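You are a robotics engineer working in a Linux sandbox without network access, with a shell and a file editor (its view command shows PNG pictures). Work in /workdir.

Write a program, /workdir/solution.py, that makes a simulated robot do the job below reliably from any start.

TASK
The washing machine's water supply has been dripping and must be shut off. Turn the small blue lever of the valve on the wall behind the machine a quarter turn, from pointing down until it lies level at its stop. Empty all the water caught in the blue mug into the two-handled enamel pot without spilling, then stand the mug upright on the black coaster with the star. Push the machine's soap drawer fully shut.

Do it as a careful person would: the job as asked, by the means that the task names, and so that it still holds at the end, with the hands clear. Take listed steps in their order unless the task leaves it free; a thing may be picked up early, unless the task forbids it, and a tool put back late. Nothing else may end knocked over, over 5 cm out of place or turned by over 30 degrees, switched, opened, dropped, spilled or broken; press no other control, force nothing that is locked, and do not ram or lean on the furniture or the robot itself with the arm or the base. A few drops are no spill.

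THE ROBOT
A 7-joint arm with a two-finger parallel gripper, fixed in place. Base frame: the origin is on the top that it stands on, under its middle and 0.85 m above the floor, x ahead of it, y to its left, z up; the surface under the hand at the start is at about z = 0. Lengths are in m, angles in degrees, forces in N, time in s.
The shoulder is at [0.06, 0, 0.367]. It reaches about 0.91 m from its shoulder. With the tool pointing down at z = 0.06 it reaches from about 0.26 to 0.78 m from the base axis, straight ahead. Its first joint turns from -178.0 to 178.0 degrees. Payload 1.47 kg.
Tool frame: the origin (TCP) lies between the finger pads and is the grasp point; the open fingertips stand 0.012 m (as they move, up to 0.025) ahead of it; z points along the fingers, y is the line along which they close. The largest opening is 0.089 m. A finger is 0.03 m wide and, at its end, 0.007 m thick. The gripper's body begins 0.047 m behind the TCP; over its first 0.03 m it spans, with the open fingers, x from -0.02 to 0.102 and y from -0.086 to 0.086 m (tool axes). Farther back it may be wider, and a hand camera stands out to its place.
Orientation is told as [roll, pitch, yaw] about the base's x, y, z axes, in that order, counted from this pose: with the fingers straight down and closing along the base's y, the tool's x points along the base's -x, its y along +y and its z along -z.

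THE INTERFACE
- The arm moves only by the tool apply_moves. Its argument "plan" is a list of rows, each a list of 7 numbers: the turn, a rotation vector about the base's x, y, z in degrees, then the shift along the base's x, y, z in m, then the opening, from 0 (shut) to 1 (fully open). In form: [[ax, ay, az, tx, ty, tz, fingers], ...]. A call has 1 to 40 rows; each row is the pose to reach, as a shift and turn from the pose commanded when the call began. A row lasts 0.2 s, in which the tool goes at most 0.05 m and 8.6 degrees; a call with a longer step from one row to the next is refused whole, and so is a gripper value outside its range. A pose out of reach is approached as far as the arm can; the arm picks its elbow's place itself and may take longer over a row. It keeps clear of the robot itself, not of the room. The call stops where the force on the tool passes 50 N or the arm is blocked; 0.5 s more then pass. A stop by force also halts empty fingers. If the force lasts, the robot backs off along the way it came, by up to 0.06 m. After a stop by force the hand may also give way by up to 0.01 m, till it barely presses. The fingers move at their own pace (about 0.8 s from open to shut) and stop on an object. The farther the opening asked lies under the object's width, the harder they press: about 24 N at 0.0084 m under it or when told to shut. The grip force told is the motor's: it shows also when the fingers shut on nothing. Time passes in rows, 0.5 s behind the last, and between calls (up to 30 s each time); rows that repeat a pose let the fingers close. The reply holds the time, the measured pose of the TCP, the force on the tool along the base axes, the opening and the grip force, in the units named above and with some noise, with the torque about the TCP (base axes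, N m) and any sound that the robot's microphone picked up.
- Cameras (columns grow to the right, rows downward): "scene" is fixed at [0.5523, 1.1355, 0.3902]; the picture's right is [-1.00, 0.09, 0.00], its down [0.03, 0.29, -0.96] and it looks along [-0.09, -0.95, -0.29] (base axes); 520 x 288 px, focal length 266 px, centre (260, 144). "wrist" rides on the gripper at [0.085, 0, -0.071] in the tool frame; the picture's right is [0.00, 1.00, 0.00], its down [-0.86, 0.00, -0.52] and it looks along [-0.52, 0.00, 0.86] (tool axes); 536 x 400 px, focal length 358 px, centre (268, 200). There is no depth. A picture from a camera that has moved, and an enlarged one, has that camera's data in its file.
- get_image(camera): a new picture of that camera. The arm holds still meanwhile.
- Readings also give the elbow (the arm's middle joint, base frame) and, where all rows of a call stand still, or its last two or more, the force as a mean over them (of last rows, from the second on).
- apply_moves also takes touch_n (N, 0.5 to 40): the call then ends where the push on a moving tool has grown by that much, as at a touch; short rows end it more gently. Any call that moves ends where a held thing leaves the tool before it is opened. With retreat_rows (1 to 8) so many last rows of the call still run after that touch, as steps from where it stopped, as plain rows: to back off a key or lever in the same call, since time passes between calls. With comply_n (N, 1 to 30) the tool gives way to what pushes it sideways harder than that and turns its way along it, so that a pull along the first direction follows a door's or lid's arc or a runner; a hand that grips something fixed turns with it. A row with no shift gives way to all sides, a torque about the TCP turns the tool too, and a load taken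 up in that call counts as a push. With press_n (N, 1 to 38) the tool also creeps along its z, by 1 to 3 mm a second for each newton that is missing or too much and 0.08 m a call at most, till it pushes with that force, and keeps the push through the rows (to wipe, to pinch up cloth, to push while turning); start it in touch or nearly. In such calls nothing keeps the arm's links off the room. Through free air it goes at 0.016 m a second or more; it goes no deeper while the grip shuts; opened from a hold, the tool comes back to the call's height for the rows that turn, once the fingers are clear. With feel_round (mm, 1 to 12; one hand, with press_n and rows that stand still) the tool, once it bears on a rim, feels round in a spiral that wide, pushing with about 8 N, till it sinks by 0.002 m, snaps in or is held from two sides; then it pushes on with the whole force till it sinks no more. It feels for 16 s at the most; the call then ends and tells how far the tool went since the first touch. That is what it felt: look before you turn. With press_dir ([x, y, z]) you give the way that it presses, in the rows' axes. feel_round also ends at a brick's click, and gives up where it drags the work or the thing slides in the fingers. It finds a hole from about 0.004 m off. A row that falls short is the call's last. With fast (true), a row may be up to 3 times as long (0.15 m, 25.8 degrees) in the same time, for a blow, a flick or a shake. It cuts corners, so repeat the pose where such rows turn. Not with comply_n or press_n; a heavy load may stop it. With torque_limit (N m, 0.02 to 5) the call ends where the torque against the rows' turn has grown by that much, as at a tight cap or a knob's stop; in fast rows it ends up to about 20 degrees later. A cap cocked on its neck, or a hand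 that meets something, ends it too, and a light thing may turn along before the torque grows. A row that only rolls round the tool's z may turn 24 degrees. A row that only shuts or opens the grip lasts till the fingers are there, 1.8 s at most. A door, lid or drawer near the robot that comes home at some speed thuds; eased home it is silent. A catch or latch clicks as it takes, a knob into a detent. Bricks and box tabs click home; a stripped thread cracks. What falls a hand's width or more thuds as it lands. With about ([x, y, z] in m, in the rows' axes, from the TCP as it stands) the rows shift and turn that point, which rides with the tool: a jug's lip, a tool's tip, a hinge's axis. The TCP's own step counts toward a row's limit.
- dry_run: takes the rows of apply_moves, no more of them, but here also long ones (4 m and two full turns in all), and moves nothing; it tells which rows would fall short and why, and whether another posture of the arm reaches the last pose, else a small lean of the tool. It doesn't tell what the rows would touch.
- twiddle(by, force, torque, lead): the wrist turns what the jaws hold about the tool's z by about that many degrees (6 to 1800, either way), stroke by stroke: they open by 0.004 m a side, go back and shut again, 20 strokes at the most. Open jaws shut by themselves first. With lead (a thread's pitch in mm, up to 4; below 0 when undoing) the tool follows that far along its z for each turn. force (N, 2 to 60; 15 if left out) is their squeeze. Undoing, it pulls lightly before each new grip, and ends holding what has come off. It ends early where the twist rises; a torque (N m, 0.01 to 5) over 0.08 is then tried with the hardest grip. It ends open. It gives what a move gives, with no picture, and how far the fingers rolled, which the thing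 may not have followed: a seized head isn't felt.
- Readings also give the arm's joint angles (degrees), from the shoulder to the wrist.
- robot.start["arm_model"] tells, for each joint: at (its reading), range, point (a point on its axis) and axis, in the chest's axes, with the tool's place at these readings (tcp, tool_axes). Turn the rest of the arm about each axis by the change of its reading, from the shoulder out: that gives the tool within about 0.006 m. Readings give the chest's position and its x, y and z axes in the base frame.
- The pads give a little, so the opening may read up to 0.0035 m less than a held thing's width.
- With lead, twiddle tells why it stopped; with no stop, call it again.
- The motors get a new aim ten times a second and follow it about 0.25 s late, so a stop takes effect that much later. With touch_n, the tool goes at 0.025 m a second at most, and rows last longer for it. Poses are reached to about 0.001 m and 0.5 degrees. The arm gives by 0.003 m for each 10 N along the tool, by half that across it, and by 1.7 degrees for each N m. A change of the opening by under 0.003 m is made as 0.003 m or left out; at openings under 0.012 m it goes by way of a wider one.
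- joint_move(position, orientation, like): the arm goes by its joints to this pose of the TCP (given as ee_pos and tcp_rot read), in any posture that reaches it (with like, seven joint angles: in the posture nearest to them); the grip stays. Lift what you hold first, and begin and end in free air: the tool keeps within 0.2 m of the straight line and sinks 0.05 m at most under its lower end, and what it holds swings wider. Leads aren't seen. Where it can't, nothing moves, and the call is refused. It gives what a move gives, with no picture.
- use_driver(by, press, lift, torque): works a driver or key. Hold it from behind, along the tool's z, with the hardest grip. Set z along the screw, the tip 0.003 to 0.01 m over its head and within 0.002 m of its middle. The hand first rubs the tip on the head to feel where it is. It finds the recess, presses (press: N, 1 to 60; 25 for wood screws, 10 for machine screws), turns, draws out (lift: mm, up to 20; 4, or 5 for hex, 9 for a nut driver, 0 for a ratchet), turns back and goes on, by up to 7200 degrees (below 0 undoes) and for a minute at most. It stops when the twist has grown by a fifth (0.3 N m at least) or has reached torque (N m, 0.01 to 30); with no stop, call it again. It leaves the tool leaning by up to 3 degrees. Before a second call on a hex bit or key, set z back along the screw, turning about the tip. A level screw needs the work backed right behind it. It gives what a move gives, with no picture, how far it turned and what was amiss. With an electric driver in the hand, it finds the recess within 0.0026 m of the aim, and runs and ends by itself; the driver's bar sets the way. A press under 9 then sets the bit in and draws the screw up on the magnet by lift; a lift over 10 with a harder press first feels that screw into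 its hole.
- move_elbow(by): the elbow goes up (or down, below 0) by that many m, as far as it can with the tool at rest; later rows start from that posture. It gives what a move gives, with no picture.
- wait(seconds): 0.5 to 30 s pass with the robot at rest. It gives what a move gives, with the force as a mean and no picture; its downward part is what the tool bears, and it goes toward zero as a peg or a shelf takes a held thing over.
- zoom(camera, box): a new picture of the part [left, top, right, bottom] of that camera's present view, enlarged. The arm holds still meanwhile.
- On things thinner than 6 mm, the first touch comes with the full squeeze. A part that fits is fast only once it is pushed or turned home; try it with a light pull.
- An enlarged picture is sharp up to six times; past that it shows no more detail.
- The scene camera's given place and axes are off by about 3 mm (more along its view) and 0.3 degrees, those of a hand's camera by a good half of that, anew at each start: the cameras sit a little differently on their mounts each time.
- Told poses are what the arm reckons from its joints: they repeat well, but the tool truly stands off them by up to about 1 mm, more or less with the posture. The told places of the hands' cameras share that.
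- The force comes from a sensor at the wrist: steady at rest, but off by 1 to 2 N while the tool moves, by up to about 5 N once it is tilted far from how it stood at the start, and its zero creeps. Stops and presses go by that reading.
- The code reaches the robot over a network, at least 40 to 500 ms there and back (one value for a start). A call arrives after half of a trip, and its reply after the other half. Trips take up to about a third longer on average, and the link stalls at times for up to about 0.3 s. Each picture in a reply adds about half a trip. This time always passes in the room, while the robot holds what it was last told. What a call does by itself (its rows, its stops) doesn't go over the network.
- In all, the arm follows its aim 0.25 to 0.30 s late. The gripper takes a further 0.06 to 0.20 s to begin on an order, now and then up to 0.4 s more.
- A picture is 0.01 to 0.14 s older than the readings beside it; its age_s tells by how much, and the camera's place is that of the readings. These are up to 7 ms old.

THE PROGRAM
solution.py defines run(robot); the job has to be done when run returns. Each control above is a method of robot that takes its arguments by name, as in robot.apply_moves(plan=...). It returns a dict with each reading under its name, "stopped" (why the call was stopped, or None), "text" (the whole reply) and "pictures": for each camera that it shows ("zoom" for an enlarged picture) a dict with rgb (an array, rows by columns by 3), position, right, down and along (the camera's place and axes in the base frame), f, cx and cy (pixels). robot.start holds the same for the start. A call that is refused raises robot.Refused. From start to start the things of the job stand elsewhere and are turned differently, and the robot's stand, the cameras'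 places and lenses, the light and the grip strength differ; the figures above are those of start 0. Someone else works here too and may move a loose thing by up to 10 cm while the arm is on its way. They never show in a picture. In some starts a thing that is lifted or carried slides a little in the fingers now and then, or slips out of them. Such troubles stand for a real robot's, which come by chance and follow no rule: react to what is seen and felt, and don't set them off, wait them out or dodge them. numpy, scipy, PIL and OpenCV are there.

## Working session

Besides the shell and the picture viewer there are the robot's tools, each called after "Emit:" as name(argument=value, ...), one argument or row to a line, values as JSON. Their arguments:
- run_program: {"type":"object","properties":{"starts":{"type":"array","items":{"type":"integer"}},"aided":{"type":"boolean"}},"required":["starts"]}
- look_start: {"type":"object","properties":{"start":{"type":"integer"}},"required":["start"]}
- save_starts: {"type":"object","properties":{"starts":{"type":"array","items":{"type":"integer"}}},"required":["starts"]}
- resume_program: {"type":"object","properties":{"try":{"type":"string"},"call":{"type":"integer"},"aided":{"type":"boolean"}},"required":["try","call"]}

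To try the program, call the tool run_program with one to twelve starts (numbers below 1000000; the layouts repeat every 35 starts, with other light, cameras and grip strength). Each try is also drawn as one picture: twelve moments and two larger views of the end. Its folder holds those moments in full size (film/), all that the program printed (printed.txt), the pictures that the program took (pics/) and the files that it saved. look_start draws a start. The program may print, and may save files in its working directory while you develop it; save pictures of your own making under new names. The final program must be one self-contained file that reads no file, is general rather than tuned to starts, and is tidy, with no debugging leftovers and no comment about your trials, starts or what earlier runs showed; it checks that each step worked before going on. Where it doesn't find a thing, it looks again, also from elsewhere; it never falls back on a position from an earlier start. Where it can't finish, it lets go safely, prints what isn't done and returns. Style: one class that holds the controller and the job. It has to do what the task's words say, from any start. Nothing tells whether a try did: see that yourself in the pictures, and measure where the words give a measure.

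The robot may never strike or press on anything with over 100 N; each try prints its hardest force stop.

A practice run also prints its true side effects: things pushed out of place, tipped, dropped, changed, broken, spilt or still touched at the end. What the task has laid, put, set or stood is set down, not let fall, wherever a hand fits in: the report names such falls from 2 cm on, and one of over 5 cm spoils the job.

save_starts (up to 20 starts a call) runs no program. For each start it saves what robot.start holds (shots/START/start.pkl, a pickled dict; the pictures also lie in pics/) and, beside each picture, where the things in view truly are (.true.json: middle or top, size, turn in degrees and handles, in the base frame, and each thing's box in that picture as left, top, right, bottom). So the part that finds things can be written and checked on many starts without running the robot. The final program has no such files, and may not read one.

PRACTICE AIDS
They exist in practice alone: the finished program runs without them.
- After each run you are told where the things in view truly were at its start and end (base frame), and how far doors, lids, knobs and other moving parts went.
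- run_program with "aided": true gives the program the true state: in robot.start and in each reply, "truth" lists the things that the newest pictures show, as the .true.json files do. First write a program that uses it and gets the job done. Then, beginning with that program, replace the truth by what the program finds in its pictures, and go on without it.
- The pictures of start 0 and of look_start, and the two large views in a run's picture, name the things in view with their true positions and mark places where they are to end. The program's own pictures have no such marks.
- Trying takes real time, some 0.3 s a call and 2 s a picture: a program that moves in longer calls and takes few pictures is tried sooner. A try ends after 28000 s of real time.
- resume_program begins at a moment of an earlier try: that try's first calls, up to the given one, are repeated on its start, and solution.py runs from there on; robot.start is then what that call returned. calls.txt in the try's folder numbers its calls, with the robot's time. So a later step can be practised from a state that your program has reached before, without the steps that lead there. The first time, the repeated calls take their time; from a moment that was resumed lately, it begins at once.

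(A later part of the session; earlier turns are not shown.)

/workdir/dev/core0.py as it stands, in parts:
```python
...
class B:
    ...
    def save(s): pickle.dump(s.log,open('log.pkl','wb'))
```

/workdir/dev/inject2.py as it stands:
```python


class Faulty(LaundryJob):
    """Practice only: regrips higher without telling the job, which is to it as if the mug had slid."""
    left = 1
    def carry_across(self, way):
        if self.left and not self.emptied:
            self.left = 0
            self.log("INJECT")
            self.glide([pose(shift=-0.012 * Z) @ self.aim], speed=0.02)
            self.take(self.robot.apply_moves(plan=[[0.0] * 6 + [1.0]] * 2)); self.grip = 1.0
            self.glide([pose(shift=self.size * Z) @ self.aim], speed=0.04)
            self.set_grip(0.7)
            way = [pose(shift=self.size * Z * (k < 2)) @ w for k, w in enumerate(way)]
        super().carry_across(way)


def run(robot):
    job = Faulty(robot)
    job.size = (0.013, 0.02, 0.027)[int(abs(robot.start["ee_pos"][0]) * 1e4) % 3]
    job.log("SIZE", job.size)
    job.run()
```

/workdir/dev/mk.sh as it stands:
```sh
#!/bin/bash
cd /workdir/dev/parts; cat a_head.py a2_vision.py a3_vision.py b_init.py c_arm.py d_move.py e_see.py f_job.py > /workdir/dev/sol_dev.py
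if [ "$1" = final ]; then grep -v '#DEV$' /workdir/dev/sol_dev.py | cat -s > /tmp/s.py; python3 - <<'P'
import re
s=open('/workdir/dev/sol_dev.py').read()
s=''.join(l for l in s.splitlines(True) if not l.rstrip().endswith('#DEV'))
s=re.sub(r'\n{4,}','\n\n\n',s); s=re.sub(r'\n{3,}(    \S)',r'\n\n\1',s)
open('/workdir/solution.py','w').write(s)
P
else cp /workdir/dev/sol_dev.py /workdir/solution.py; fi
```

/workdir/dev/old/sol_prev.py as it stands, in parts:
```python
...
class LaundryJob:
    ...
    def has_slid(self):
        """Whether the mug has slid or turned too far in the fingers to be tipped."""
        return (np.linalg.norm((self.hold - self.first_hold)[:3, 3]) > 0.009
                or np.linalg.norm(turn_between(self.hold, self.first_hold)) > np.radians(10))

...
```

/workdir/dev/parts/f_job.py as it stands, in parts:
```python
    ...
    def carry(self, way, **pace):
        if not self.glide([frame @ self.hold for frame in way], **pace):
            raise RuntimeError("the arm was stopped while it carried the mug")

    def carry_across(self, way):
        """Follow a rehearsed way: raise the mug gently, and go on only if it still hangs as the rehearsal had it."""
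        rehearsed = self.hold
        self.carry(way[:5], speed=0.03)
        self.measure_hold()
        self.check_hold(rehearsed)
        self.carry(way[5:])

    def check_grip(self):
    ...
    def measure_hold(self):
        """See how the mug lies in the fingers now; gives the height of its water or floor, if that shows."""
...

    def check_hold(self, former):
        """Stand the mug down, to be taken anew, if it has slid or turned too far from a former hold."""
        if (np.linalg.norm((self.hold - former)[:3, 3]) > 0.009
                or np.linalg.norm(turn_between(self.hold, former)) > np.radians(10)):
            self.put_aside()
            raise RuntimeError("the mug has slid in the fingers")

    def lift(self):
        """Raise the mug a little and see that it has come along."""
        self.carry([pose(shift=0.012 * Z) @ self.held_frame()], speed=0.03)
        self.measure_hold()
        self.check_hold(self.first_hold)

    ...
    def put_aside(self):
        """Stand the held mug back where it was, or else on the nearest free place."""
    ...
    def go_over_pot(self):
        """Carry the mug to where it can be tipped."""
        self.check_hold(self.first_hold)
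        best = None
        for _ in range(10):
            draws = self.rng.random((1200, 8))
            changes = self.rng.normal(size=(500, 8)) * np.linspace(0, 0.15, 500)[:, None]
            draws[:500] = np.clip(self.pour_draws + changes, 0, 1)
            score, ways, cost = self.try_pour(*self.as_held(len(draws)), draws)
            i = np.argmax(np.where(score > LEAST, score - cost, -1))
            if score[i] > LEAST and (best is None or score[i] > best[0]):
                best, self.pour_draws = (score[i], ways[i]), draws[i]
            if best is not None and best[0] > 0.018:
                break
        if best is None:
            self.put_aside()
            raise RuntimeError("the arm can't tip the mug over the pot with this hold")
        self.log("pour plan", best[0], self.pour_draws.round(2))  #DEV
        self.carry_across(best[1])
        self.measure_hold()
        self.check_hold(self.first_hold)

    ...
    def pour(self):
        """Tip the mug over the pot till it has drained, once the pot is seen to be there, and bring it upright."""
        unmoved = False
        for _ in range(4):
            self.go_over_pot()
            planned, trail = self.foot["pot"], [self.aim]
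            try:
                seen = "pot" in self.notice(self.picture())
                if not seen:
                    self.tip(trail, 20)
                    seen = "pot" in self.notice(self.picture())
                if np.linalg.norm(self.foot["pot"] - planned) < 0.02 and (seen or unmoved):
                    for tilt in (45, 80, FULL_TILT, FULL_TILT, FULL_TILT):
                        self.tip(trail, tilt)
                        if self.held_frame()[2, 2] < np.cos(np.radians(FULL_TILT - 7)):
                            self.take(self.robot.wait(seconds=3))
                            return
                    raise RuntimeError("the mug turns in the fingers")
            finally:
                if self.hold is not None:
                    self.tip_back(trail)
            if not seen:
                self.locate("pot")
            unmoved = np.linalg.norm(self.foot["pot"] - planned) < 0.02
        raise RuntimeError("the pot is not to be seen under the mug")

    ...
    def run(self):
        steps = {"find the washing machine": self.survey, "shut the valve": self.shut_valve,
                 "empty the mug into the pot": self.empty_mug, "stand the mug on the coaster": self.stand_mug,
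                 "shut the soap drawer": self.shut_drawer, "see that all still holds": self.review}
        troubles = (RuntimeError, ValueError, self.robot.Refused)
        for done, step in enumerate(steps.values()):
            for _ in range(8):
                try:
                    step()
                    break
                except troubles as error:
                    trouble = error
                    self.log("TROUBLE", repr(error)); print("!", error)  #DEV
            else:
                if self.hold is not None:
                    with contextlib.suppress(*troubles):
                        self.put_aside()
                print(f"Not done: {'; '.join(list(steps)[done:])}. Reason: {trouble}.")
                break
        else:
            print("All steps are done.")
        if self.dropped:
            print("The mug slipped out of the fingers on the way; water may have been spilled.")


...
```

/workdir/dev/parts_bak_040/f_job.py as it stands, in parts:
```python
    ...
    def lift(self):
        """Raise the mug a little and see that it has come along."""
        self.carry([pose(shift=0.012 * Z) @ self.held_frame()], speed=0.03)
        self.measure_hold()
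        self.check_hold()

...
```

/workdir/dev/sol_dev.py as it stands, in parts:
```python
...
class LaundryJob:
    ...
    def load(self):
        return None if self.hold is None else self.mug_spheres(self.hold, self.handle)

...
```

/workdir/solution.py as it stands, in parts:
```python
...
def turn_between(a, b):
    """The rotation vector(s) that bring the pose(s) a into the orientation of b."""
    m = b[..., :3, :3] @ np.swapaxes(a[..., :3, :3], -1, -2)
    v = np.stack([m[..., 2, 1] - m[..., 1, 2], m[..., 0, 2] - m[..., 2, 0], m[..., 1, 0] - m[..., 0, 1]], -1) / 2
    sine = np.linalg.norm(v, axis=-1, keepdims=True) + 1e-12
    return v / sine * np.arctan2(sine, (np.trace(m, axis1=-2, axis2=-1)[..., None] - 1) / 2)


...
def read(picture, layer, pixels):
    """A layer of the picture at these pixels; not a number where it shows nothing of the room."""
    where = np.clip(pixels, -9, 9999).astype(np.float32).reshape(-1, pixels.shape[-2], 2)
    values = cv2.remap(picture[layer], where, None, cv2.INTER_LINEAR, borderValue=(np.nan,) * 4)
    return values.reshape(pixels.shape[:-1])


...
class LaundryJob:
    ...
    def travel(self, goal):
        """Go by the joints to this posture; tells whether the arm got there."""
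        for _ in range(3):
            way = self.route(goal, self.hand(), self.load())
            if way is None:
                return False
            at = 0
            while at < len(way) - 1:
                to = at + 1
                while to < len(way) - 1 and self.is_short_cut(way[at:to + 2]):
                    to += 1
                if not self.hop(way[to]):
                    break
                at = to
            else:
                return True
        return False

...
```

Emit:
run_program(
  starts=[156,157,158,159,160,161,162,163,164,165,166,167],
)

```text
start 156: the program ran to its end; ended at 281 s after 143 calls; force stops 0; side effects: none; picture: runs/043_start156/film.png
truly, at the start (base frame, m): washer stop valve lever middle [0.722, 0.098, 0.226], turned to 0.0 degrees (shut 0.0, open 90.0); mug middle [0.356, 0.03, 0.048], turned 148.0 degrees; enamel dye pot middle [0.491, 0.301, 0.05], turned -97.0 degrees; powdered coaster middle [0.631, 0.069, 0.004], turned -90.0 degrees; washing machine soap drawer middle [0.376, 0.522, -0.08], slid to 0.1 (shut 0.0, open 0.2)
truly, at the end (base frame, m): washer stop valve lever middle [0.739, 0.115, 0.25], turned to 90.0 degrees (shut 0.0, open 90.0); mug middle [0.62, 0.083, 0.056], turned 127.0 degrees; enamel dye pot middle [0.491, 0.301, 0.05], turned -97.0 degrees; powdered coaster middle [0.631, 0.069, 0.004], turned -90.0 degrees; washing machine soap drawer middle [0.447, 0.452, -0.08], slid to 0.0 (shut 0.0, open 0.2); washing machine plug middle [0.531, -0.149, 0.243], turned -135.0 degrees; washing machine cord middle [0.55, -0.134, 0.062]; powdered coaster middle [0.425, -0.085, 0.004], turned -45.0 degrees
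truly, parts that move: washer stop valve lever turns from 0 (shut) to 90 (open) degrees: 0 at the start, 0 to 90 on the way, 90 at the end; washing machine soap drawer slides from 0 (shut) to 200 (open) mm: 100 at the start, -0 to 100 on the way, 0 at the end; washing machine program dial turns from 0 (shut) to 315 (open) degrees: -0 at the start, -0 to -0 on the way, -0 at the end; washing machine start button slides from 0 (shut) to 2 (open) mm: -0 at the start, -0 to -0 on the way, -0 at the end; tumble dryer water tank slides from 0 (shut) to 200 (open) mm: 0 at the start, 0 to 0 on the way, 0 at the end; washing machine power button slides from 0 (shut) to 2 (open) mm: -0 at the start, -0 to -0 on the way, -0 at the end; washing machine door turns from 0 (shut) to 130 (open) degrees: 0 at the start, 0 to 0 on the way, 0 at the end
All steps are done.

start 157: the program ran to its end; ended at 252 s after 147 calls; force stops 0; side effects: none; picture: runs/043_start157/film.png
truly, at the start (base frame, m): washer stop valve lever middle [0.758, 0.134, 0.226], turned to 0.0 degrees (shut 0.0, open 90.0); mug middle [0.258, 0.148, 0.048], turned 117.0 degrees; enamel dye pot middle [0.574, 0.365, 0.05], turned -138.0 degrees; powdered coaster middle [0.509, 0.096, 0.004], turned 60.0 degrees; washing machine soap drawer middle [0.412, 0.558, -0.08], slid to 0.1 (shut 0.0, open 0.2)
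truly, at the end (base frame, m): washer stop valve lever middle [0.775, 0.151, 0.25], turned to 90.0 degrees (shut 0.0, open 90.0); mug middle [0.495, 0.107, 0.056], turned 147.0 degrees; enamel dye pot middle [0.574, 0.365, 0.05], turned -138.0 degrees; powdered coaster middle [0.509, 0.096, 0.004], turned 60.0 degrees; washing machine soap drawer middle [0.482, 0.487, -0.08], slid to 0.0 (shut 0.0, open 0.2); laundry detergent middle [0.728, 0.191, 0.692], turned -135.0 degrees; washing machine cord middle [0.585, -0.099, 0.062]; laundry detergent middle [0.559, 0.021, 0.692], turned -135.0 degrees; powdered coaster middle [0.385, 0.025, 0.004], turned -45.0 degrees
truly, parts that move: washer stop valve lever turns from 0 (shut) to 90 (open) degrees: 0 at the start, 0 to 90 on the way, 90 at the end; washing machine soap drawer slides from 0 (shut) to 200 (open) mm: 100 at the start, -0 to 100 on the way, 0 at the end; washing machine program dial turns from 0 (shut) to 315 (open) degrees: -0 at the start, -0 to -0 on the way, -0 at the end; tumble dryer water tank slides from 0 (shut) to 200 (open) mm: 0 at the start, 0 to 0 on the way, 0 at the end; washing machine power button slides from 0 (shut) to 2 (open) mm: -0 at the start, -0 to -0 on the way, -0 at the end; washing machine door turns from 0 (shut) to 130 (open) degrees: 0 at the start, 0 to 0 on the way, 0 at the end
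All steps are done.

start 158: the program ran to its end; ended at 225 s after 134 calls; force stops 0; side effects: none; picture: runs/043_start158/film.png
truly, at the start (base frame, m): washer stop valve lever middle [0.722, 0.098, 0.226], turned to 0.0 degrees (shut 0.0, open 90.0); mug middle [0.435, 0.251, 0.048], turned 144.0 degrees; enamel dye pot middle [0.544, 0.374, 0.05], turned -45.0 degrees; powdered coaster middle [0.327, 0.093, 0.004], turned -18.0 degrees; washing machine soap drawer middle [0.376, 0.522, -0.08], slid to 0.1 (shut 0.0, open 0.2)
truly, at the end (base frame, m): washer stop valve lever middle [0.739, 0.115, 0.25], turned to 90.0 degrees (shut 0.0, open 90.0); mug middle [0.343, 0.1, 0.056], turned 18.0 degrees; enamel dye pot middle [0.544, 0.374, 0.05], turned -45.0 degrees; powdered coaster middle [0.327, 0.093, 0.004], turned -18.0 degrees; washing machine soap drawer middle [0.447, 0.452, -0.08], slid to 0.0 (shut 0.0, open 0.2); powdered coaster middle [0.452, 0.028, 0.004], turned -45.0 degrees; washing machine plug middle [0.531, -0.149, 0.243], turned -135.0 degrees; laundry detergent middle [0.693, 0.156, 0.692], turned -135.0 degrees
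truly, parts that move: washer stop valve lever turns from 0 (shut) to 90 (open) degrees: 0 at the start, 0 to 90 on the way, 90 at the end; washing machine soap drawer slides from 0 (shut) to 200 (open) mm: 100 at the start, -0 to 100 on the way, 0 at the end; washing machine program dial turns from 0 (shut) to 315 (open) degrees: -0 at the start, -0 to -0 on the way, -0 at the end; tumble dryer water tank slides from 0 (shut) to 200 (open) mm: 0 at the start, 0 to 0 on the way, 0 at the end; washing machine door turns from 0 (shut) to 130 (open) degrees: 0 at the start, 0 to 0 on the way, 0 at the end
All steps are done.

start 159: the program ran to its end; ended at 462 s after 249 calls; force stops 0; side effects: none; picture: runs/043_start159/film.png
truly, at the start (base frame, m): washer stop valve lever middle [0.758, 0.133, 0.226], turned to 0.0 degrees (shut 0.0, open 90.0); mug middle [0.255, 0.302, 0.048], turned -125.0 degrees; enamel dye pot middle [0.439, 0.388, 0.05], turned -47.0 degrees; powdered coaster middle [0.58, 0.168, 0.004], turned -82.0 degrees; washing machine soap drawer middle [0.412, 0.557, -0.08], slid to 0.1 (shut 0.0, open 0.2); powdered coaster middle [0.378, 0.033, 0.004], turned -45.0 degrees; washing machine plug middle [0.566, -0.114, 0.243], turned -135.0 degrees; washing machine cord middle [0.585, -0.099, 0.062]; tumble dryer plug middle [0.319, -0.361, 0.243], turned -135.0 degrees; small spray bottle middle [0.389, -0.148, 0.662], turned -135.0 degrees; tumble dryer cord middle [0.338, -0.346, 0.062]; laundry detergent middle [0.559, 0.021, 0.692], turned -135.0 degrees
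truly, at the end (base frame, m): washer stop valve lever middle [0.775, 0.15, 0.25], turned to 90.0 degrees (shut 0.0, open 90.0); mug middle [0.595, 0.162, 0.056], turned -21.0 degrees; enamel dye pot middle [0.439, 0.388, 0.05], turned -47.0 degrees; powdered coaster middle [0.58, 0.168, 0.004], turned -82.0 degrees; washing machine soap drawer middle [0.483, 0.487, -0.08], slid to 0.0 (shut 0.0, open 0.2); washing machine plug middle [0.566, -0.114, 0.243], turned -135.0 degrees; washing machine cord middle [0.585, -0.099, 0.062]; powdered coaster middle [0.378, 0.033, 0.004], turned -45.0 degrees; laundry detergent middle [0.559, 0.021, 0.692], turned -135.0 degrees
truly, parts that move: washer stop valve lever turns from 0 (shut) to 90 (open) degrees: 0 at the start, 0 to 90 on the way, 90 at the end; washing machine soap drawer slides from 0 (shut) to 200 (open) mm: 100 at the start, -0 to 100 on the way, 0 at the end; washing machine program dial turns from 0 (shut) to 315 (open) degrees: -0 at the start, -0 to -0 on the way, -0 at the end; tumble dryer water tank slides from 0 (shut) to 200 (open) mm: 0 at the start, 0 to 0 on the way, 0 at the end; washing machine power button slides from 0 (shut) to 2 (open) mm: -0 at the start, -0 to -0 on the way, -0 at the end; washing machine start button slides from 0 (shut) to 2 (open) mm: -0 at the start, -0 to -0 on the way, -0 at the end; washing machine door turns from 0 (shut) to 130 (open) degrees: 0 at the start, 0 to 0 on the way, 0 at the end
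All steps are done.

start 160: the program ran to its end; ended at 245 s after 138 calls; force stops 0; side effects: none; picture: runs/043_start160/film.png
truly, at the start (base frame, m): washer stop valve lever middle [0.098, -0.722, 0.226], turned to 0.0 degrees (shut 0.0, open 90.0); mug middle [0.014, -0.458, 0.048], turned -166.0 degrees; enamel dye pot middle [0.247, -0.301, 0.05], turned 47.0 degrees; powdered coaster middle [0.084, -0.599, 0.004], turned -95.0 degrees; washing machine soap drawer middle [0.522, -0.377, -0.08], slid to 0.1 (shut 0.0, open 0.2)
truly, at the end (base frame, m): washer stop valve lever middle [0.115, -0.739, 0.25], turned to 90.0 degrees (shut 0.0, open 90.0); mug middle [0.067, -0.602, 0.056], turned -166.0 degrees; enamel dye pot middle [0.247, -0.301, 0.05], turned 47.0 degrees; powdered coaster middle [0.084, -0.599, 0.004], turned -95.0 degrees; washing machine soap drawer middle [0.451, -0.447, -0.08], slid to 0.0 (shut 0.0, open 0.2); washing machine plug middle [-0.149, -0.531, 0.243], turned 135.0 degrees; laundry detergent middle [0.156, -0.693, 0.692], turned 135.0 degrees
truly, parts that move: washer stop valve lever turns from 0 (shut) to 90 (open) degrees: 0 at the start, 0 to 90 on the way, 90 at the end; washing machine soap drawer slides from 0 (shut) to 200 (open) mm: 100 at the start, -0 to 100 on the way, 0 at the end; washing machine program dial turns from 0 (shut) to 315 (open) degrees: -0 at the start, -0 to -0 on the way, -0 at the end; washing machine power button slides from 0 (shut) to 2 (open) mm: -0 at the start, -0 to -0 on the way, -0 at the end; washing machine door turns from 0 (shut) to 130 (open) degrees: 0 at the start, 0 to 0 on the way, 0 at the end
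All steps are done.

start 161: the program ran to its end; ended at 251 s after 130 calls; force stops 0; side effects: none; picture: runs/043_start161/film.png
truly, at the start (base frame, m): washer stop valve lever middle [0.793, 0.169, 0.226], turned to 0.0 degrees (shut 0.0, open 90.0); mug middle [0.297, 0.24, 0.048], turned -151.0 degrees; enamel dye pot middle [0.684, 0.351, 0.05], turned 83.0 degrees; powdered coaster middle [0.594, 0.078, 0.004], turned -151.0 degrees; washing machine soap drawer middle [0.447, 0.593, -0.08], slid to 0.1 (shut 0.0, open 0.2); washing machine plug middle [0.601, -0.078, 0.243], turned -135.0 degrees; small spray bottle middle [0.424, -0.113, 0.662], turned -135.0 degrees; laundry detergent middle [0.594, 0.057, 0.692], turned -135.0 degrees; powdered coaster middle [0.385, 0.096, 0.004], turned -45.0 degrees; washing machine cord middle [0.62, -0.063, 0.062]
truly, at the end (base frame, m): washer stop valve lever middle [0.81, 0.186, 0.25], turned to 90.0 degrees (shut 0.0, open 90.0); mug middle [0.594, 0.058, 0.056], turned -91.0 degrees; enamel dye pot middle [0.684, 0.351, 0.05], turned 83.0 degrees; powdered coaster middle [0.594, 0.078, 0.004], turned -151.0 degrees; washing machine soap drawer middle [0.518, 0.522, -0.08], slid to 0.0 (shut 0.0, open 0.2); laundry detergent middle [0.764, 0.227, 0.692], turned -135.0 degrees; powdered coaster middle [0.385, 0.096, 0.004], turned -45.0 degrees; laundry detergent middle [0.594, 0.057, 0.692], turned -135.0 degrees
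truly, parts that move: washer stop valve lever turns from 0 (shut) to 90 (open) degrees: 0 at the start, 0 to 90 on the way, 90 at the end; washing machine soap drawer slides from 0 (shut) to 200 (open) mm: 100 at the start, -0 to 100 on the way, 0 at the end; washing machine program dial turns from 0 (shut) to 315 (open) degrees: -0 at the start, -0 to -0 on the way, -0 at the end; tumble dryer water tank slides from 0 (shut) to 200 (open) mm: 0 at the start, 0 to 0 on the way, 0 at the end; washing machine power button slides from 0 (shut) to 2 (open) mm: -0 at the start, -0 to -0 on the way, -0 at the end; washing machine door turns from 0 (shut) to 130 (open) degrees: 0 at the start, 0 to 0 on the way, 0 at the end
All steps are done.

start 162: the program ran to its end; ended at 277 s after 140 calls; force stops 0; side effects: none; picture: runs/043_start162/film.png
truly, at the start (base frame, m): washer stop valve lever middle [0.722, 0.098, 0.226], turned to 0.0 degrees (shut 0.0, open 90.0); mug middle [0.319, 0.077, 0.048], turned -65.0 degrees; enamel dye pot middle [0.563, 0.328, 0.05], turned 46.0 degrees; powdered coaster middle [0.521, 0.004, 0.004], turned -33.0 degrees; washing machine soap drawer middle [0.376, 0.522, -0.08], slid to 0.1 (shut 0.0, open 0.2); laundry detergent middle [0.523, -0.014, 0.692], turned -135.0 degrees; small spray bottle middle [0.354, -0.184, 0.662], turned -135.0 degrees; washing machine plug middle [0.531, -0.149, 0.243], turned -135.0 degrees
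truly, at the end (base frame, m): washer stop valve lever middle [0.739, 0.115, 0.25], turned to 90.0 degrees (shut 0.0, open 90.0); mug middle [0.536, -0.005, 0.056], turned -36.0 degrees; enamel dye pot middle [0.563, 0.328, 0.05], turned 46.0 degrees; powdered coaster middle [0.521, 0.004, 0.004], turned -33.0 degrees; washing machine soap drawer middle [0.447, 0.452, -0.08], slid to 0.0 (shut 0.0, open 0.2); washing machine plug middle [0.531, -0.149, 0.243], turned -135.0 degrees; washing machine cord middle [0.55, -0.134, 0.062]
truly, parts that move: washer stop valve lever turns from 0 (shut) to 90 (open) degrees: 0 at the start, 0 to 90 on the way, 90 at the end; washing machine soap drawer slides from 0 (shut) to 200 (open) mm: 100 at the start, -0 to 100 on the way, 0 at the end; washing machine program dial turns from 0 (shut) to 315 (open) degrees: -0 at the start, -0 to -0 on the way, -0 at the end; tumble dryer water tank slides from 0 (shut) to 200 (open) mm: 0 at the start, 0 to 0 on the way, 0 at the end; washing machine power button slides from 0 (shut) to 2 (open) mm: -0 at the start, -0 to -0 on the way, -0 at the end; washing machine door turns from 0 (shut) to 130 (open) degrees: 0 at the start, 0 to 0 on the way, 0 at the end
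All steps are done.

start 163: the program ran to its end; ended at 236 s after 132 calls; force stops 0; side effects: none; picture: runs/043_start163/film.png
truly, at the start (base frame, m): washer stop valve lever middle [0.133, -0.687, 0.226], turned to 0.0 degrees (shut 0.0, open 90.0); mug middle [0.222, -0.192, 0.048], turned 43.0 degrees; enamel dye pot middle [0.434, -0.429, 0.05], turned -61.0 degrees; powdered coaster middle [0.203, -0.523, 0.004], turned -81.0 degrees; washing machine soap drawer middle [0.557, -0.341, -0.08], slid to 0.1 (shut 0.0, open 0.2)
truly, at the end (base frame, m): washer stop valve lever middle [0.15, -0.704, 0.25], turned to 90.0 degrees (shut 0.0, open 90.0); mug middle [0.215, -0.512, 0.055], turned 46.0 degrees; enamel dye pot middle [0.434, -0.429, 0.05], turned -61.0 degrees; powdered coaster middle [0.203, -0.523, 0.004], turned -81.0 degrees; washing machine soap drawer middle [0.487, -0.412, -0.08], slid to 0.0 (shut 0.0, open 0.2); powdered coaster middle [0.058, -0.413, 0.004], turned -135.0 degrees; washing machine cord middle [-0.099, -0.515, 0.062]; laundry detergent middle [0.191, -0.658, 0.692], turned 135.0 degrees; laundry detergent middle [0.021, -0.488, 0.692], turned 135.0 degrees
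truly, parts that move: washer stop valve lever turns from 0 (shut) to 90 (open) degrees: 0 at the start, 0 to 90 on the way, 90 at the end; washing machine soap drawer slides from 0 (shut) to 200 (open) mm: 100 at the start, -0 to 100 on the way, 0 at the end; washing machine program dial turns from 0 (shut) to 315 (open) degrees: -0 at the start, -0 to -0 on the way, -0 at the end; tumble dryer water tank slides from 0 (shut) to 200 (open) mm: 0 at the start, 0 to 0 on the way, 0 at the end; washing machine door turns from 0 (shut) to 130 (open) degrees: 0 at the start, 0 to 0 on the way, 0 at the end
All steps are done.

start 164: the program ran to its end; ended at 250 s after 124 calls; force stops 0; side effects: none; picture: runs/043_start164/film.png
truly, at the start (base frame, m): washer stop valve lever middle [0.68, -0.442, 0.226], turned to 0.0 degrees (shut 0.0, open 90.0); mug middle [0.325, -0.009, 0.048], turned -176.0 degrees; enamel dye pot middle [0.723, -0.257, 0.05], turned -143.0 degrees; powdered coaster middle [0.541, -0.01, 0.004], turned -108.0 degrees; washing machine soap drawer middle [0.736, 0.103, -0.08], slid to 0.1 (shut 0.0, open 0.2); small spray bottle middle [0.22, -0.38, 0.662], turned 180.0 degrees; washing machine plug middle [0.37, -0.481, 0.243], turned 180.0 degrees; laundry detergent middle [0.46, -0.38, 0.692], turned 180.0 degrees; tumble dryer plug middle [0.02, -0.481, 0.243], turned 180.0 degrees; powdered coaster middle [0.34, -0.244, 0.004], turned -90.0 degrees
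truly, at the end (base frame, m): washer stop valve lever middle [0.704, -0.442, 0.25], turned to 90.0 degrees (shut 0.0, open 90.0); mug middle [0.539, -0.028, 0.056], turned -103.0 degrees; enamel dye pot middle [0.723, -0.257, 0.05], turned -143.0 degrees; powdered coaster middle [0.541, -0.01, 0.004], turned -108.0 degrees; washing machine soap drawer middle [0.736, 0.003, -0.08], slid to 0.0 (shut 0.0, open 0.2); washing machine cord middle [0.394, -0.484, 0.062]; laundry detergent middle [0.46, -0.38, 0.692], turned 180.0 degrees; powdered coaster middle [0.34, -0.244, 0.004], turned -90.0 degrees
truly, parts that move: washer stop valve lever turns from 0 (shut) to 90 (open) degrees: 0 at the start, 0 to 90 on the way, 90 at the end; washing machine soap drawer slides from 0 (shut) to 200 (open) mm: 100 at the start, -0 to 100 on the way, 0 at the end; washing machine program dial turns from 0 (shut) to 315 (open) degrees: -0 at the start, -0 to -0 on the way, -0 at the end; washing machine power button slides from 0 (shut) to 2 (open) mm: -0 at the start, -0 to -0 on the way, -0 at the end; tumble dryer water tank slides from 0 (shut) to 200 (open) mm: 0 at the start, 0 to 0 on the way, 0 at the end; washing machine door turns from 0 (shut) to 130 (open) degrees: 0 at the start, 0 to 0 on the way, 0 at the end
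All steps are done.

start 165: the program ran to its end; ended at 403 s after 226 calls; force stops 0; side effects: none; picture: runs/043_start165/film.png
truly, at the start (base frame, m): washer stop valve lever middle [0.169, -0.793, 0.226], turned to 0.0 degrees (shut 0.0, open 90.0); mug middle [0.19, -0.281, 0.048], turned 29.0 degrees; enamel dye pot middle [0.376, -0.462, 0.05], turned 129.0 degrees; powdered coaster middle [0.151, -0.523, 0.004], turned -41.0 degrees; washing machine soap drawer middle [0.593, -0.447, -0.08], slid to 0.1 (shut 0.0, open 0.2); washing machine plug middle [-0.078, -0.601, 0.243], turned 135.0 degrees; small spray bottle middle [-0.113, -0.424, 0.662], turned 135.0 degrees; powdered coaster middle [0.003, -0.427, 0.004], turned -135.0 degrees; tumble dryer plug middle [-0.326, -0.354, 0.243], turned 135.0 degrees; laundry detergent middle [0.057, -0.594, 0.692], turned 135.0 degrees; washing machine cord middle [-0.063, -0.62, 0.062]
truly, at the end (base frame, m): washer stop valve lever middle [0.186, -0.81, 0.25], turned to 90.0 degrees (shut 0.0, open 90.0); mug middle [0.156, -0.505, 0.056], turned 78.0 degrees; enamel dye pot middle [0.376, -0.462, 0.05], turned 129.0 degrees; powdered coaster middle [0.152, -0.523, 0.004], turned -41.0 degrees; washing machine soap drawer middle [0.522, -0.518, -0.08], slid to 0.0 (shut 0.0, open 0.2); washing machine plug middle [-0.078, -0.601, 0.243], turned 135.0 degrees; washing machine cord middle [-0.063, -0.62, 0.062]; laundry detergent middle [0.057, -0.594, 0.692], turned 135.0 degrees
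truly, parts that move: washer stop valve lever turns from 0 (shut) to 90 (open) degrees: 0 at the start, 0 to 90 on the way, 90 at the end; washing machine soap drawer slides from 0 (shut) to 200 (open) mm: 100 at the start, -0 to 100 on the way, 0 at the end; tumble dryer water tank slides from 0 (shut) to 200 (open) mm: 0 at the start, 0 to 0 on the way, 0 at the end; washing machine program dial turns from 0 (shut) to 315 (open) degrees: -0 at the start, -0 to -0 on the way, -0 at the end; washing machine door turns from 0 (shut) to 130 (open) degrees: 0 at the start, 0 to 0 on the way, 0 at the end
All steps are done.
The mug slipped out of the fingers on the way; water may have been spilled.

start 166: the program ran to its end; ended at 275 s after 146 calls; force stops 0; side effects: none; picture: runs/043_start166/film.png
truly, at the start (base frame, m): washer stop valve lever middle [0.793, 0.169, 0.226], turned to 0.0 degrees (shut 0.0, open 90.0); mug middle [0.29, 0.207, 0.048], turned 72.0 degrees; enamel dye pot middle [0.531, 0.398, 0.05], turned 145.0 degrees; powdered coaster middle [0.532, 0.019, 0.004], turned 133.0 degrees; washing machine soap drawer middle [0.447, 0.593, -0.08], slid to 0.1 (shut 0.0, open 0.2); small spray bottle middle [0.424, -0.113, 0.662], turned -135.0 degrees; laundry detergent middle [0.594, 0.057, 0.692], turned -135.0 degrees; washing machine plug middle [0.601, -0.078, 0.243], turned -135.0 degrees; powdered coaster middle [0.407, 0.074, 0.004], turned -45.0 degrees
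truly, at the end (base frame, m): washer stop valve lever middle [0.81, 0.186, 0.25], turned to 90.0 degrees (shut 0.0, open 90.0); mug middle [0.526, 0.036, 0.056], turned 112.0 degrees; enamel dye pot middle [0.531, 0.398, 0.05], turned 145.0 degrees; powdered coaster middle [0.532, 0.019, 0.004], turned 133.0 degrees; washing machine soap drawer middle [0.518, 0.522, -0.08], slid to 0.0 (shut 0.0, open 0.2); laundry detergent middle [0.764, 0.227, 0.692], turned -135.0 degrees
truly, parts that move: washer stop valve lever turns from 0 (shut) to 90 (open) degrees: 0 at the start, 0 to 90 on the way, 90 at the end; washing machine soap drawer slides from 0 (shut) to 200 (open) mm: 100 at the start, 0 to 100 on the way, 0 at the end; washing machine program dial turns from 0 (shut) to 315 (open) degrees: -0 at the start, -0 to -0 on the way, -0 at the end; tumble dryer water tank slides from 0 (shut) to 200 (open) mm: 0 at the start, 0 to 0 on the way, 0 at the end; washing machine door turns from 0 (shut) to 130 (open) degrees: 0 at the start, 0 to 0 on the way, 0 at the end
All steps are done.

start 167: the program ran to its end; ended at 329 s after 163 calls; force stops 0; side effects: none; picture: runs/043_start167/film.png
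truly, at the start (base frame, m): washer stop valve lever middle [0.169, -0.793, 0.226], turned to 0.0 degrees (shut 0.0, open 90.0); mug middle [0.246, -0.207, 0.048], turned 23.0 degrees; enamel dye pot middle [0.309, -0.692, 0.05], turned -54.0 degrees; powdered coaster middle [0.115, -0.365, 0.004], turned -25.0 degrees; washing machine soap drawer middle [0.593, -0.447, -0.08], slid to 0.1 (shut 0.0, open 0.2); small spray bottle middle [-0.113, -0.424, 0.662], turned 135.0 degrees; laundry detergent middle [0.057, -0.594, 0.692], turned 135.0 degrees; washing machine plug middle [-0.078, -0.601, 0.243], turned 135.0 degrees; tumble dryer plug middle [-0.326, -0.354, 0.243], turned 135.0 degrees
truly, at the end (base frame, m): washer stop valve lever middle [0.186, -0.81, 0.25], turned to 90.0 degrees (shut 0.0, open 90.0); mug middle [0.126, -0.353, 0.056], turned 52.0 degrees; enamel dye pot middle [0.309, -0.692, 0.05], turned -54.0 degrees; powdered coaster middle [0.115, -0.365, 0.004], turned -25.0 degrees; washing machine soap drawer middle [0.522, -0.518, -0.08], slid to 0.0 (shut 0.0, open 0.2); laundry detergent middle [0.226, -0.764, 0.692], turned 135.0 degrees; washing machine cord middle [-0.063, -0.62, 0.062]; laundry detergent middle [0.057, -0.594, 0.692], turned 135.0 degrees; powdered coaster middle [-0.025, -0.506, 0.004], turned -135.0 degrees
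truly, parts that move: washer stop valve lever turns from 0 (shut) to 90 (open) degrees: 0 at the start, 0 to 90 on the way, 90 at the end; washing machine soap drawer slides from 0 (shut) to 200 (open) mm: 100 at the start, -0 to 100 on the way, 0 at the end; washing machine program dial turns from 0 (shut) to 315 (open) degrees: -0 at the start, -0 to -0 on the way, -0 at the end; tumble dryer water tank slides from 0 (shut) to 200 (open) mm: 0 at the start, 0 to 0 on the way, 0 at the end; tumble dryer program dial turns from 0 (shut) to 315 (open) degrees: -0 at the start, -0 to -0 on the way, -0 at the end; washing machine door turns from 0 (shut) to 130 (open) degrees: 0 at the start, 0 to 0 on the way, 0 at the end
All steps are done.
```

```bash
cd /workdir/dev; cp m.png m031.png; cat emp.py; python3 emp.py 043; cd ../runs; head -3 043_start159/calls.txt | cut -c1-300; for s in 159 165 167; do echo == $s; grep -n -iE "stop|left the" 043_start$s/calls.txt | cut -c1-200 | head; done
```

```text
# the inside of the mug right after the pour, for builds without logs
import sys,glob
from PIL import Image, ImageDraw
ims=[]
for d in sorted([d for a in sys.argv[1:] for d in glob.glob(f'/workdir/runs/{a}*')],key=lambda d:int(d.split('start')[1])):
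    C=[l.split() for l in open(d+'/calls.txt')]; fs=sorted(glob.glob(d+'/pics/*_wrist.png'))[1:]
    waits=[k for k in range(1,len(C)) if C[k][-1]=='wait' and C[k-1][-1]=='get_image' and float(C[k][1])-float(C[k-1][1])>2.9 and C[k+1][-1]=='apply_moves' and C[k-2][-1]=='apply_moves' and [c[-1] for c in C[k-6:k]].count('get_image')>=3]
    if not waits: print(d,'no pour'); continue
    n=sum(c[-1]=='get_image' for c in C[:waits[-1]])
    im=Image.open(fs[n]).convert('RGB').crop((88,100,448,400)).resize((210,175),Image.LANCZOS); ImageDraw.Draw(im).text((3,3),d.split('start')[1],fill=(255,0,0)); ims.append(im)
W=Image.new('RGB',(210*min(6,len(ims)),175*((len(ims)+5)//6)))
for k,im in enumerate(ims): W.paste(im,(k%6*210,k//6*175))
W.save('/workdir/dev/m.png')
1 0.2 s get_image
2 2.9 s joint_move
3 4.1 s joint_move
== 159
== 165
== 167
```

View /workdir/dev/m.png

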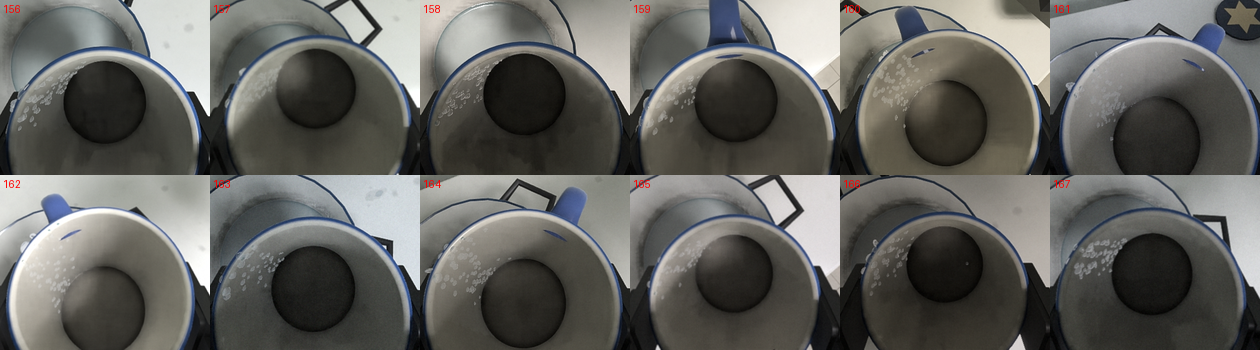

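View /workdir/runs/043_start159/film.png

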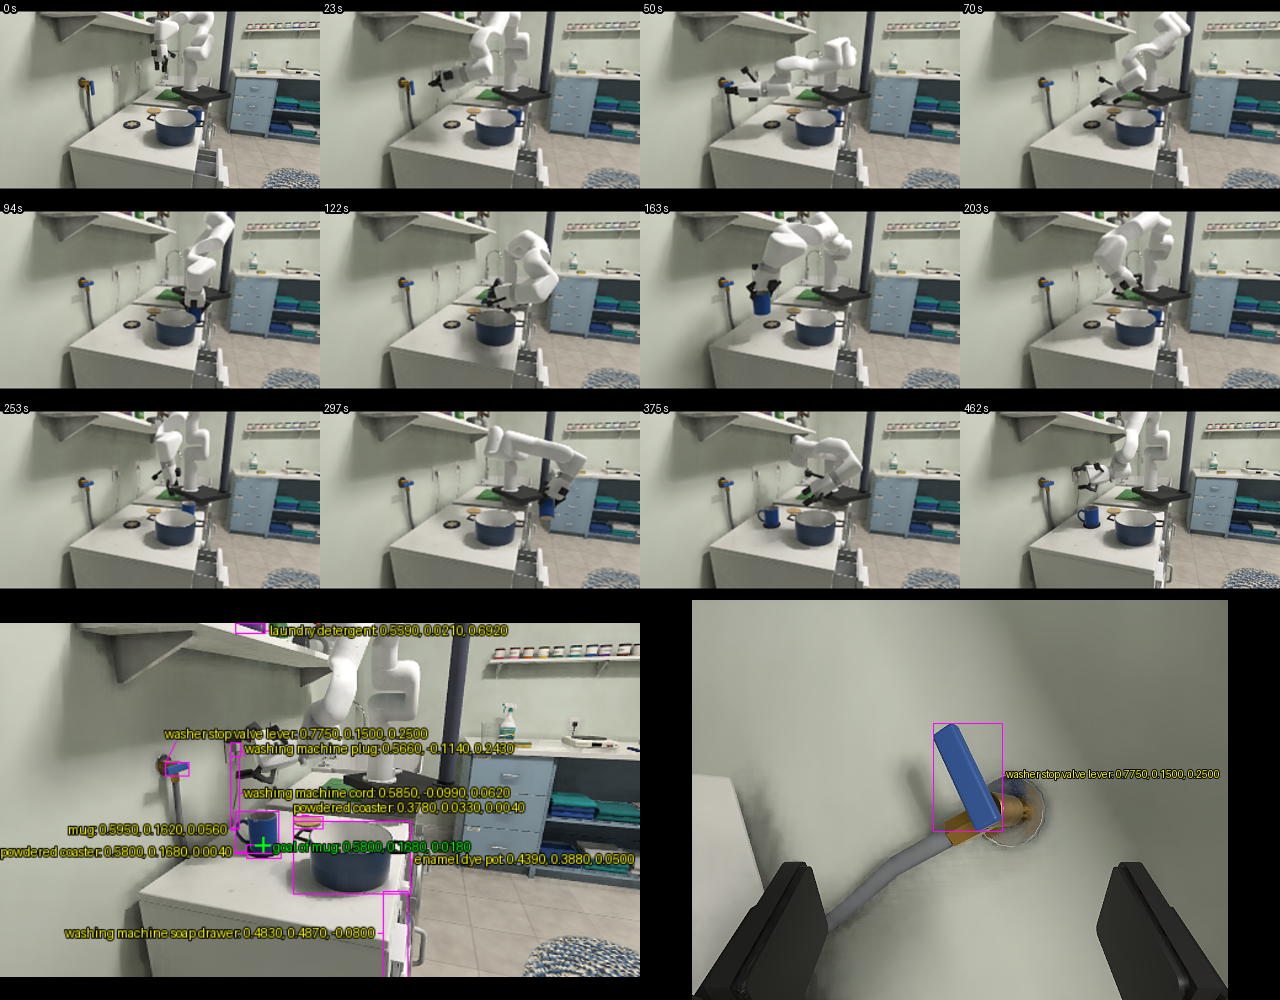

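View /workdir/runs/043_start165/film.png

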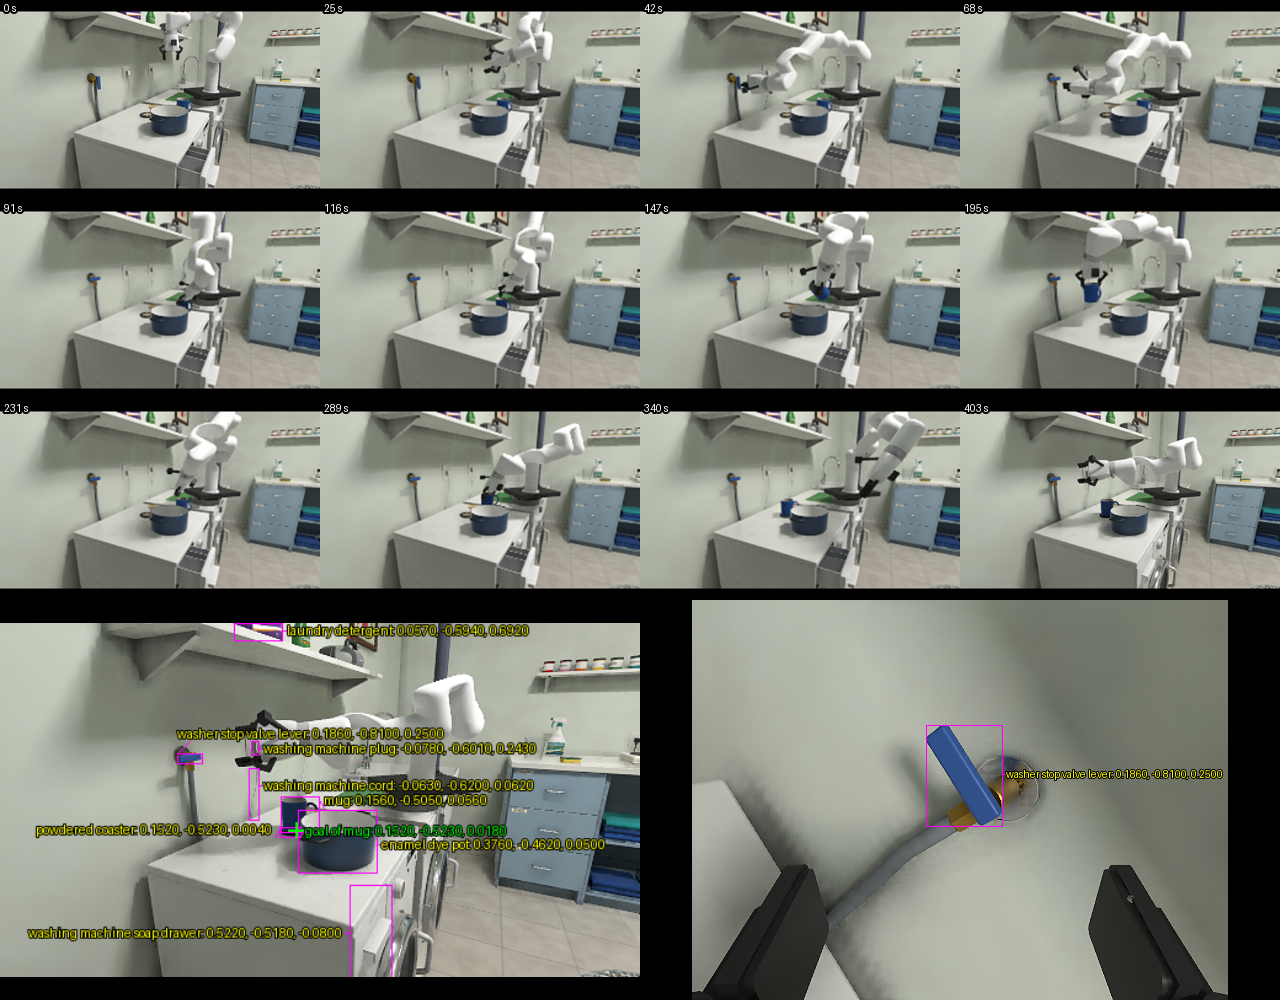

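```bash
cd /workdir/dev; cat > t_seq.py <<'P'
import sys,glob,json,numpy as np,importlib.util
from PIL import Image, ImageDraw
sp=importlib.util.spec_from_file_location('m','/workdir/dev/sol_dev.py'); m=importlib.util.module_from_spec(sp); sp.loader.exec_module(m)
rows=[]
for d in sys.argv[1:]:
    d,a,b=d.split(':'); d='/workdir/runs/'+d
    C=[l.split() for l in open(d+'/calls.txt')]; T=[float(c[1]) for c in C if c[-1]=='get_image']; fs=sorted(glob.glob(d+'/pics/*_wrist.png'))[1:]
    for t,f in zip(T,fs):
        if not float(a)<t<float(b): continue
        j=json.load(open(f[:-3]+'json')); p={k:np.array(v) if isinstance(v,list) else v for k,v in j.items()}
        im=Image.open(f).convert('RGB').resize((214,160),Image.LANCZOS); ImageDraw.Draw(im).text((3,3),'%s %.0fs z%.2f'%(d[-3:],t,p['position'][2]),fill=(255,0,0)); rows.append(im)
W=Image.new('RGB',(214*7,160*((len(rows)+6)//7)))
for k,im in enumerate(rows): W.paste(im,(k%7*214,k//7*160))
W.save('m.png')
P
python3 t_seq.py 043_start159:85:200 043_start165:85:230
```

```text
(no output)
```

View /workdir/dev/m.png

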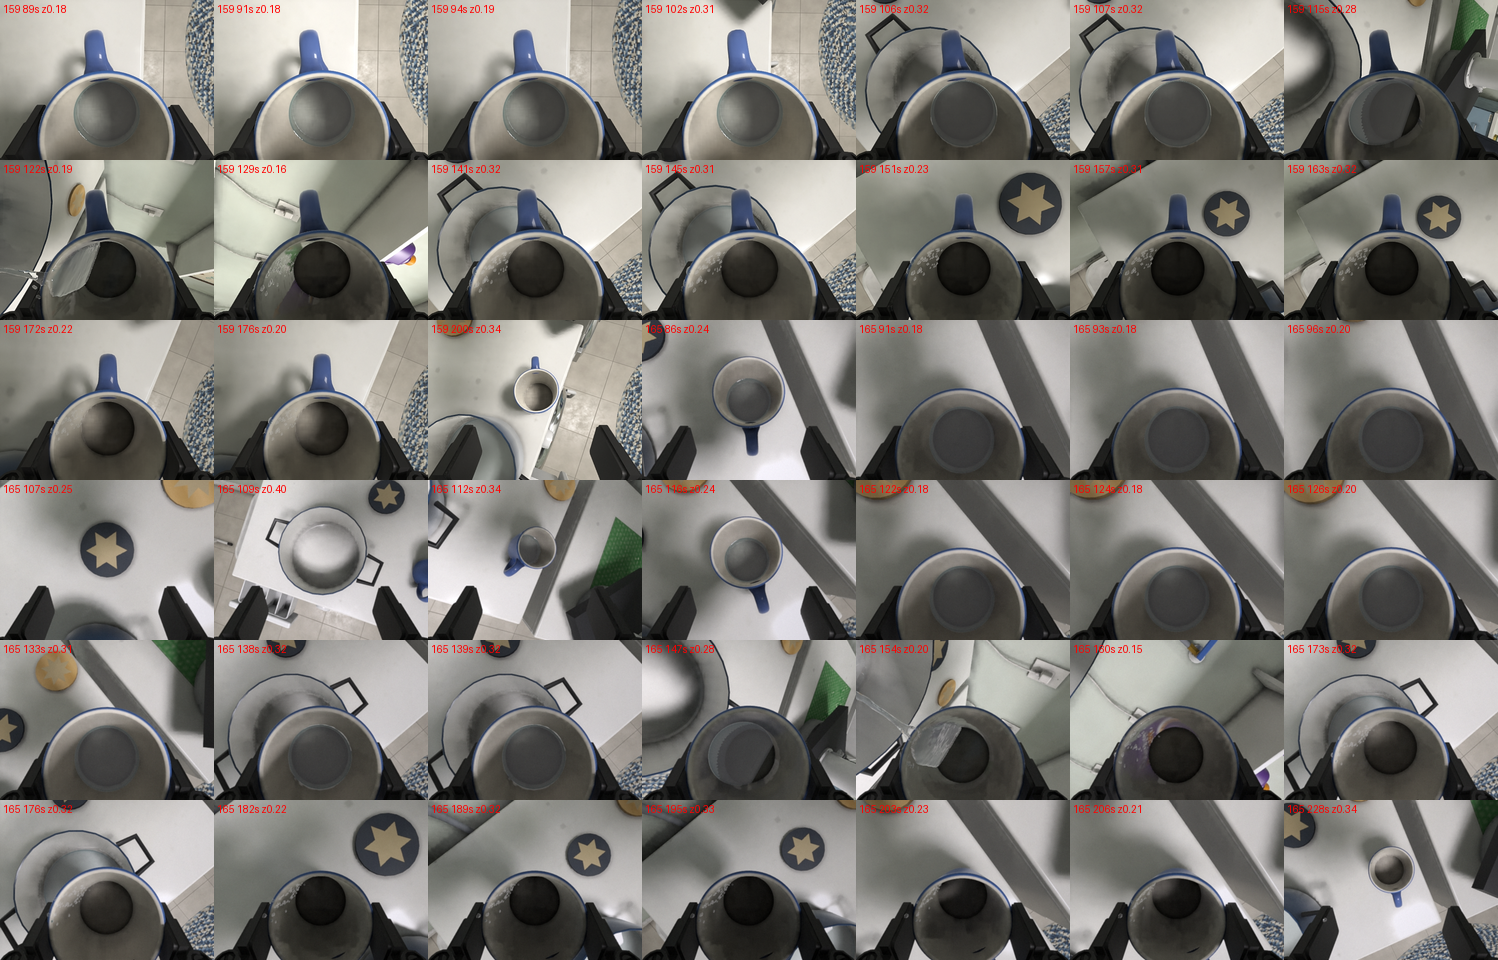

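```bash
cd /workdir/dev; cp -r parts parts_bak_043; python3 - <<'P'
p='parts/f_job.py'
s=open(p).read()
def rep(a,b):
    global s
    assert a in s,a
    s=s.replace(a,b)
rep('''        self.check_hold(rehearsed)
        self.carry(way[5:])
''','''        if self.has_slid(rehearsed):
            raise RuntimeError("the mug has slid in the fingers")
        self.carry(way[5:])
        self.measure_hold()
''')
rep('''    def check_hold(self, former):
        """Stand the mug down, to be taken anew, if it has slid or turned too far from a former hold."""
        if (np.linalg.norm((self.hold - former)[:3, 3]) > 0.009
                or np.linalg.norm(turn_between(self.hold, former)) > np.radians(10)):
''','''    def has_slid(self, former):
        return (np.linalg.norm((self.hold - former)[:3, 3]) > 0.009
                or np.linalg.norm(turn_between(self.hold, former)) > np.radians(10))

    def check_hold(self):
        """Stand the mug down, to be taken anew, if it has slid or turned too far in the fingers to be tipped."""
        if self.has_slid(self.first_hold):
''')
rep("self.check_hold(self.first_hold)","self.check_hold()")
rep('''        self.carry_across(best[1])
        self.measure_hold()
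''','''        self.carry_across(best[1])
''')
rep('''            for _ in range(8):
                try:
                    step()''','''            for _ in range(10):
                try:
                    step()''')
rep('''                if self.hold is not None:
                    with contextlib.suppress(*troubles):
                        self.put_aside()
''','''                for _ in range(3):
                    if self.hold is not None:
                        with contextlib.suppress(*troubles):
                            self.put_aside()
''')
open(p,'w').write(s)
P
./mk.sh; diff parts_bak_043/f_job.py parts/f_job.py; cat inject2.py >> ../solution.py
```

```text
231c231,232
<         self.check_hold(rehearsed)
---
>         if self.has_slid(rehearsed):
>             raise RuntimeError("the mug has slid in the fingers")
232a234
>         self.measure_hold()
268,271c270,276
<     def check_hold(self, former):
<         """Stand the mug down, to be taken anew, if it has slid or turned too far from a former hold."""
<         if (np.linalg.norm((self.hold - former)[:3, 3]) > 0.009
<                 or np.linalg.norm(turn_between(self.hold, former)) > np.radians(10)):
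---
>     def has_slid(self, former):
>         return (np.linalg.norm((self.hold - former)[:3, 3]) > 0.009
>                 or np.linalg.norm(turn_between(self.hold, former)) > np.radians(10))
> 
>     def check_hold(self):
>         """Stand the mug down, to be taken anew, if it has slid or turned too far in the fingers to be tipped."""
>         if self.has_slid(self.first_hold):
279c284
<         self.check_hold(self.first_hold)
---
>         self.check_hold()
360c365
<         self.check_hold(self.first_hold)
---
>         self.check_hold()
377,378c382
<         self.measure_hold()
<         self.check_hold(self.first_hold)
---
>         self.check_hold()
528c532
<             for _ in range(8):
---
>             for _ in range(10):
536,538c540,543
<                 if self.hold is not None:
<                     with contextlib.suppress(*troubles):
<                         self.put_aside()
---
>                 for _ in range(3):
>                     if self.hold is not None:
>                         with contextlib.suppress(*troubles):
>                             self.put_aside()
```

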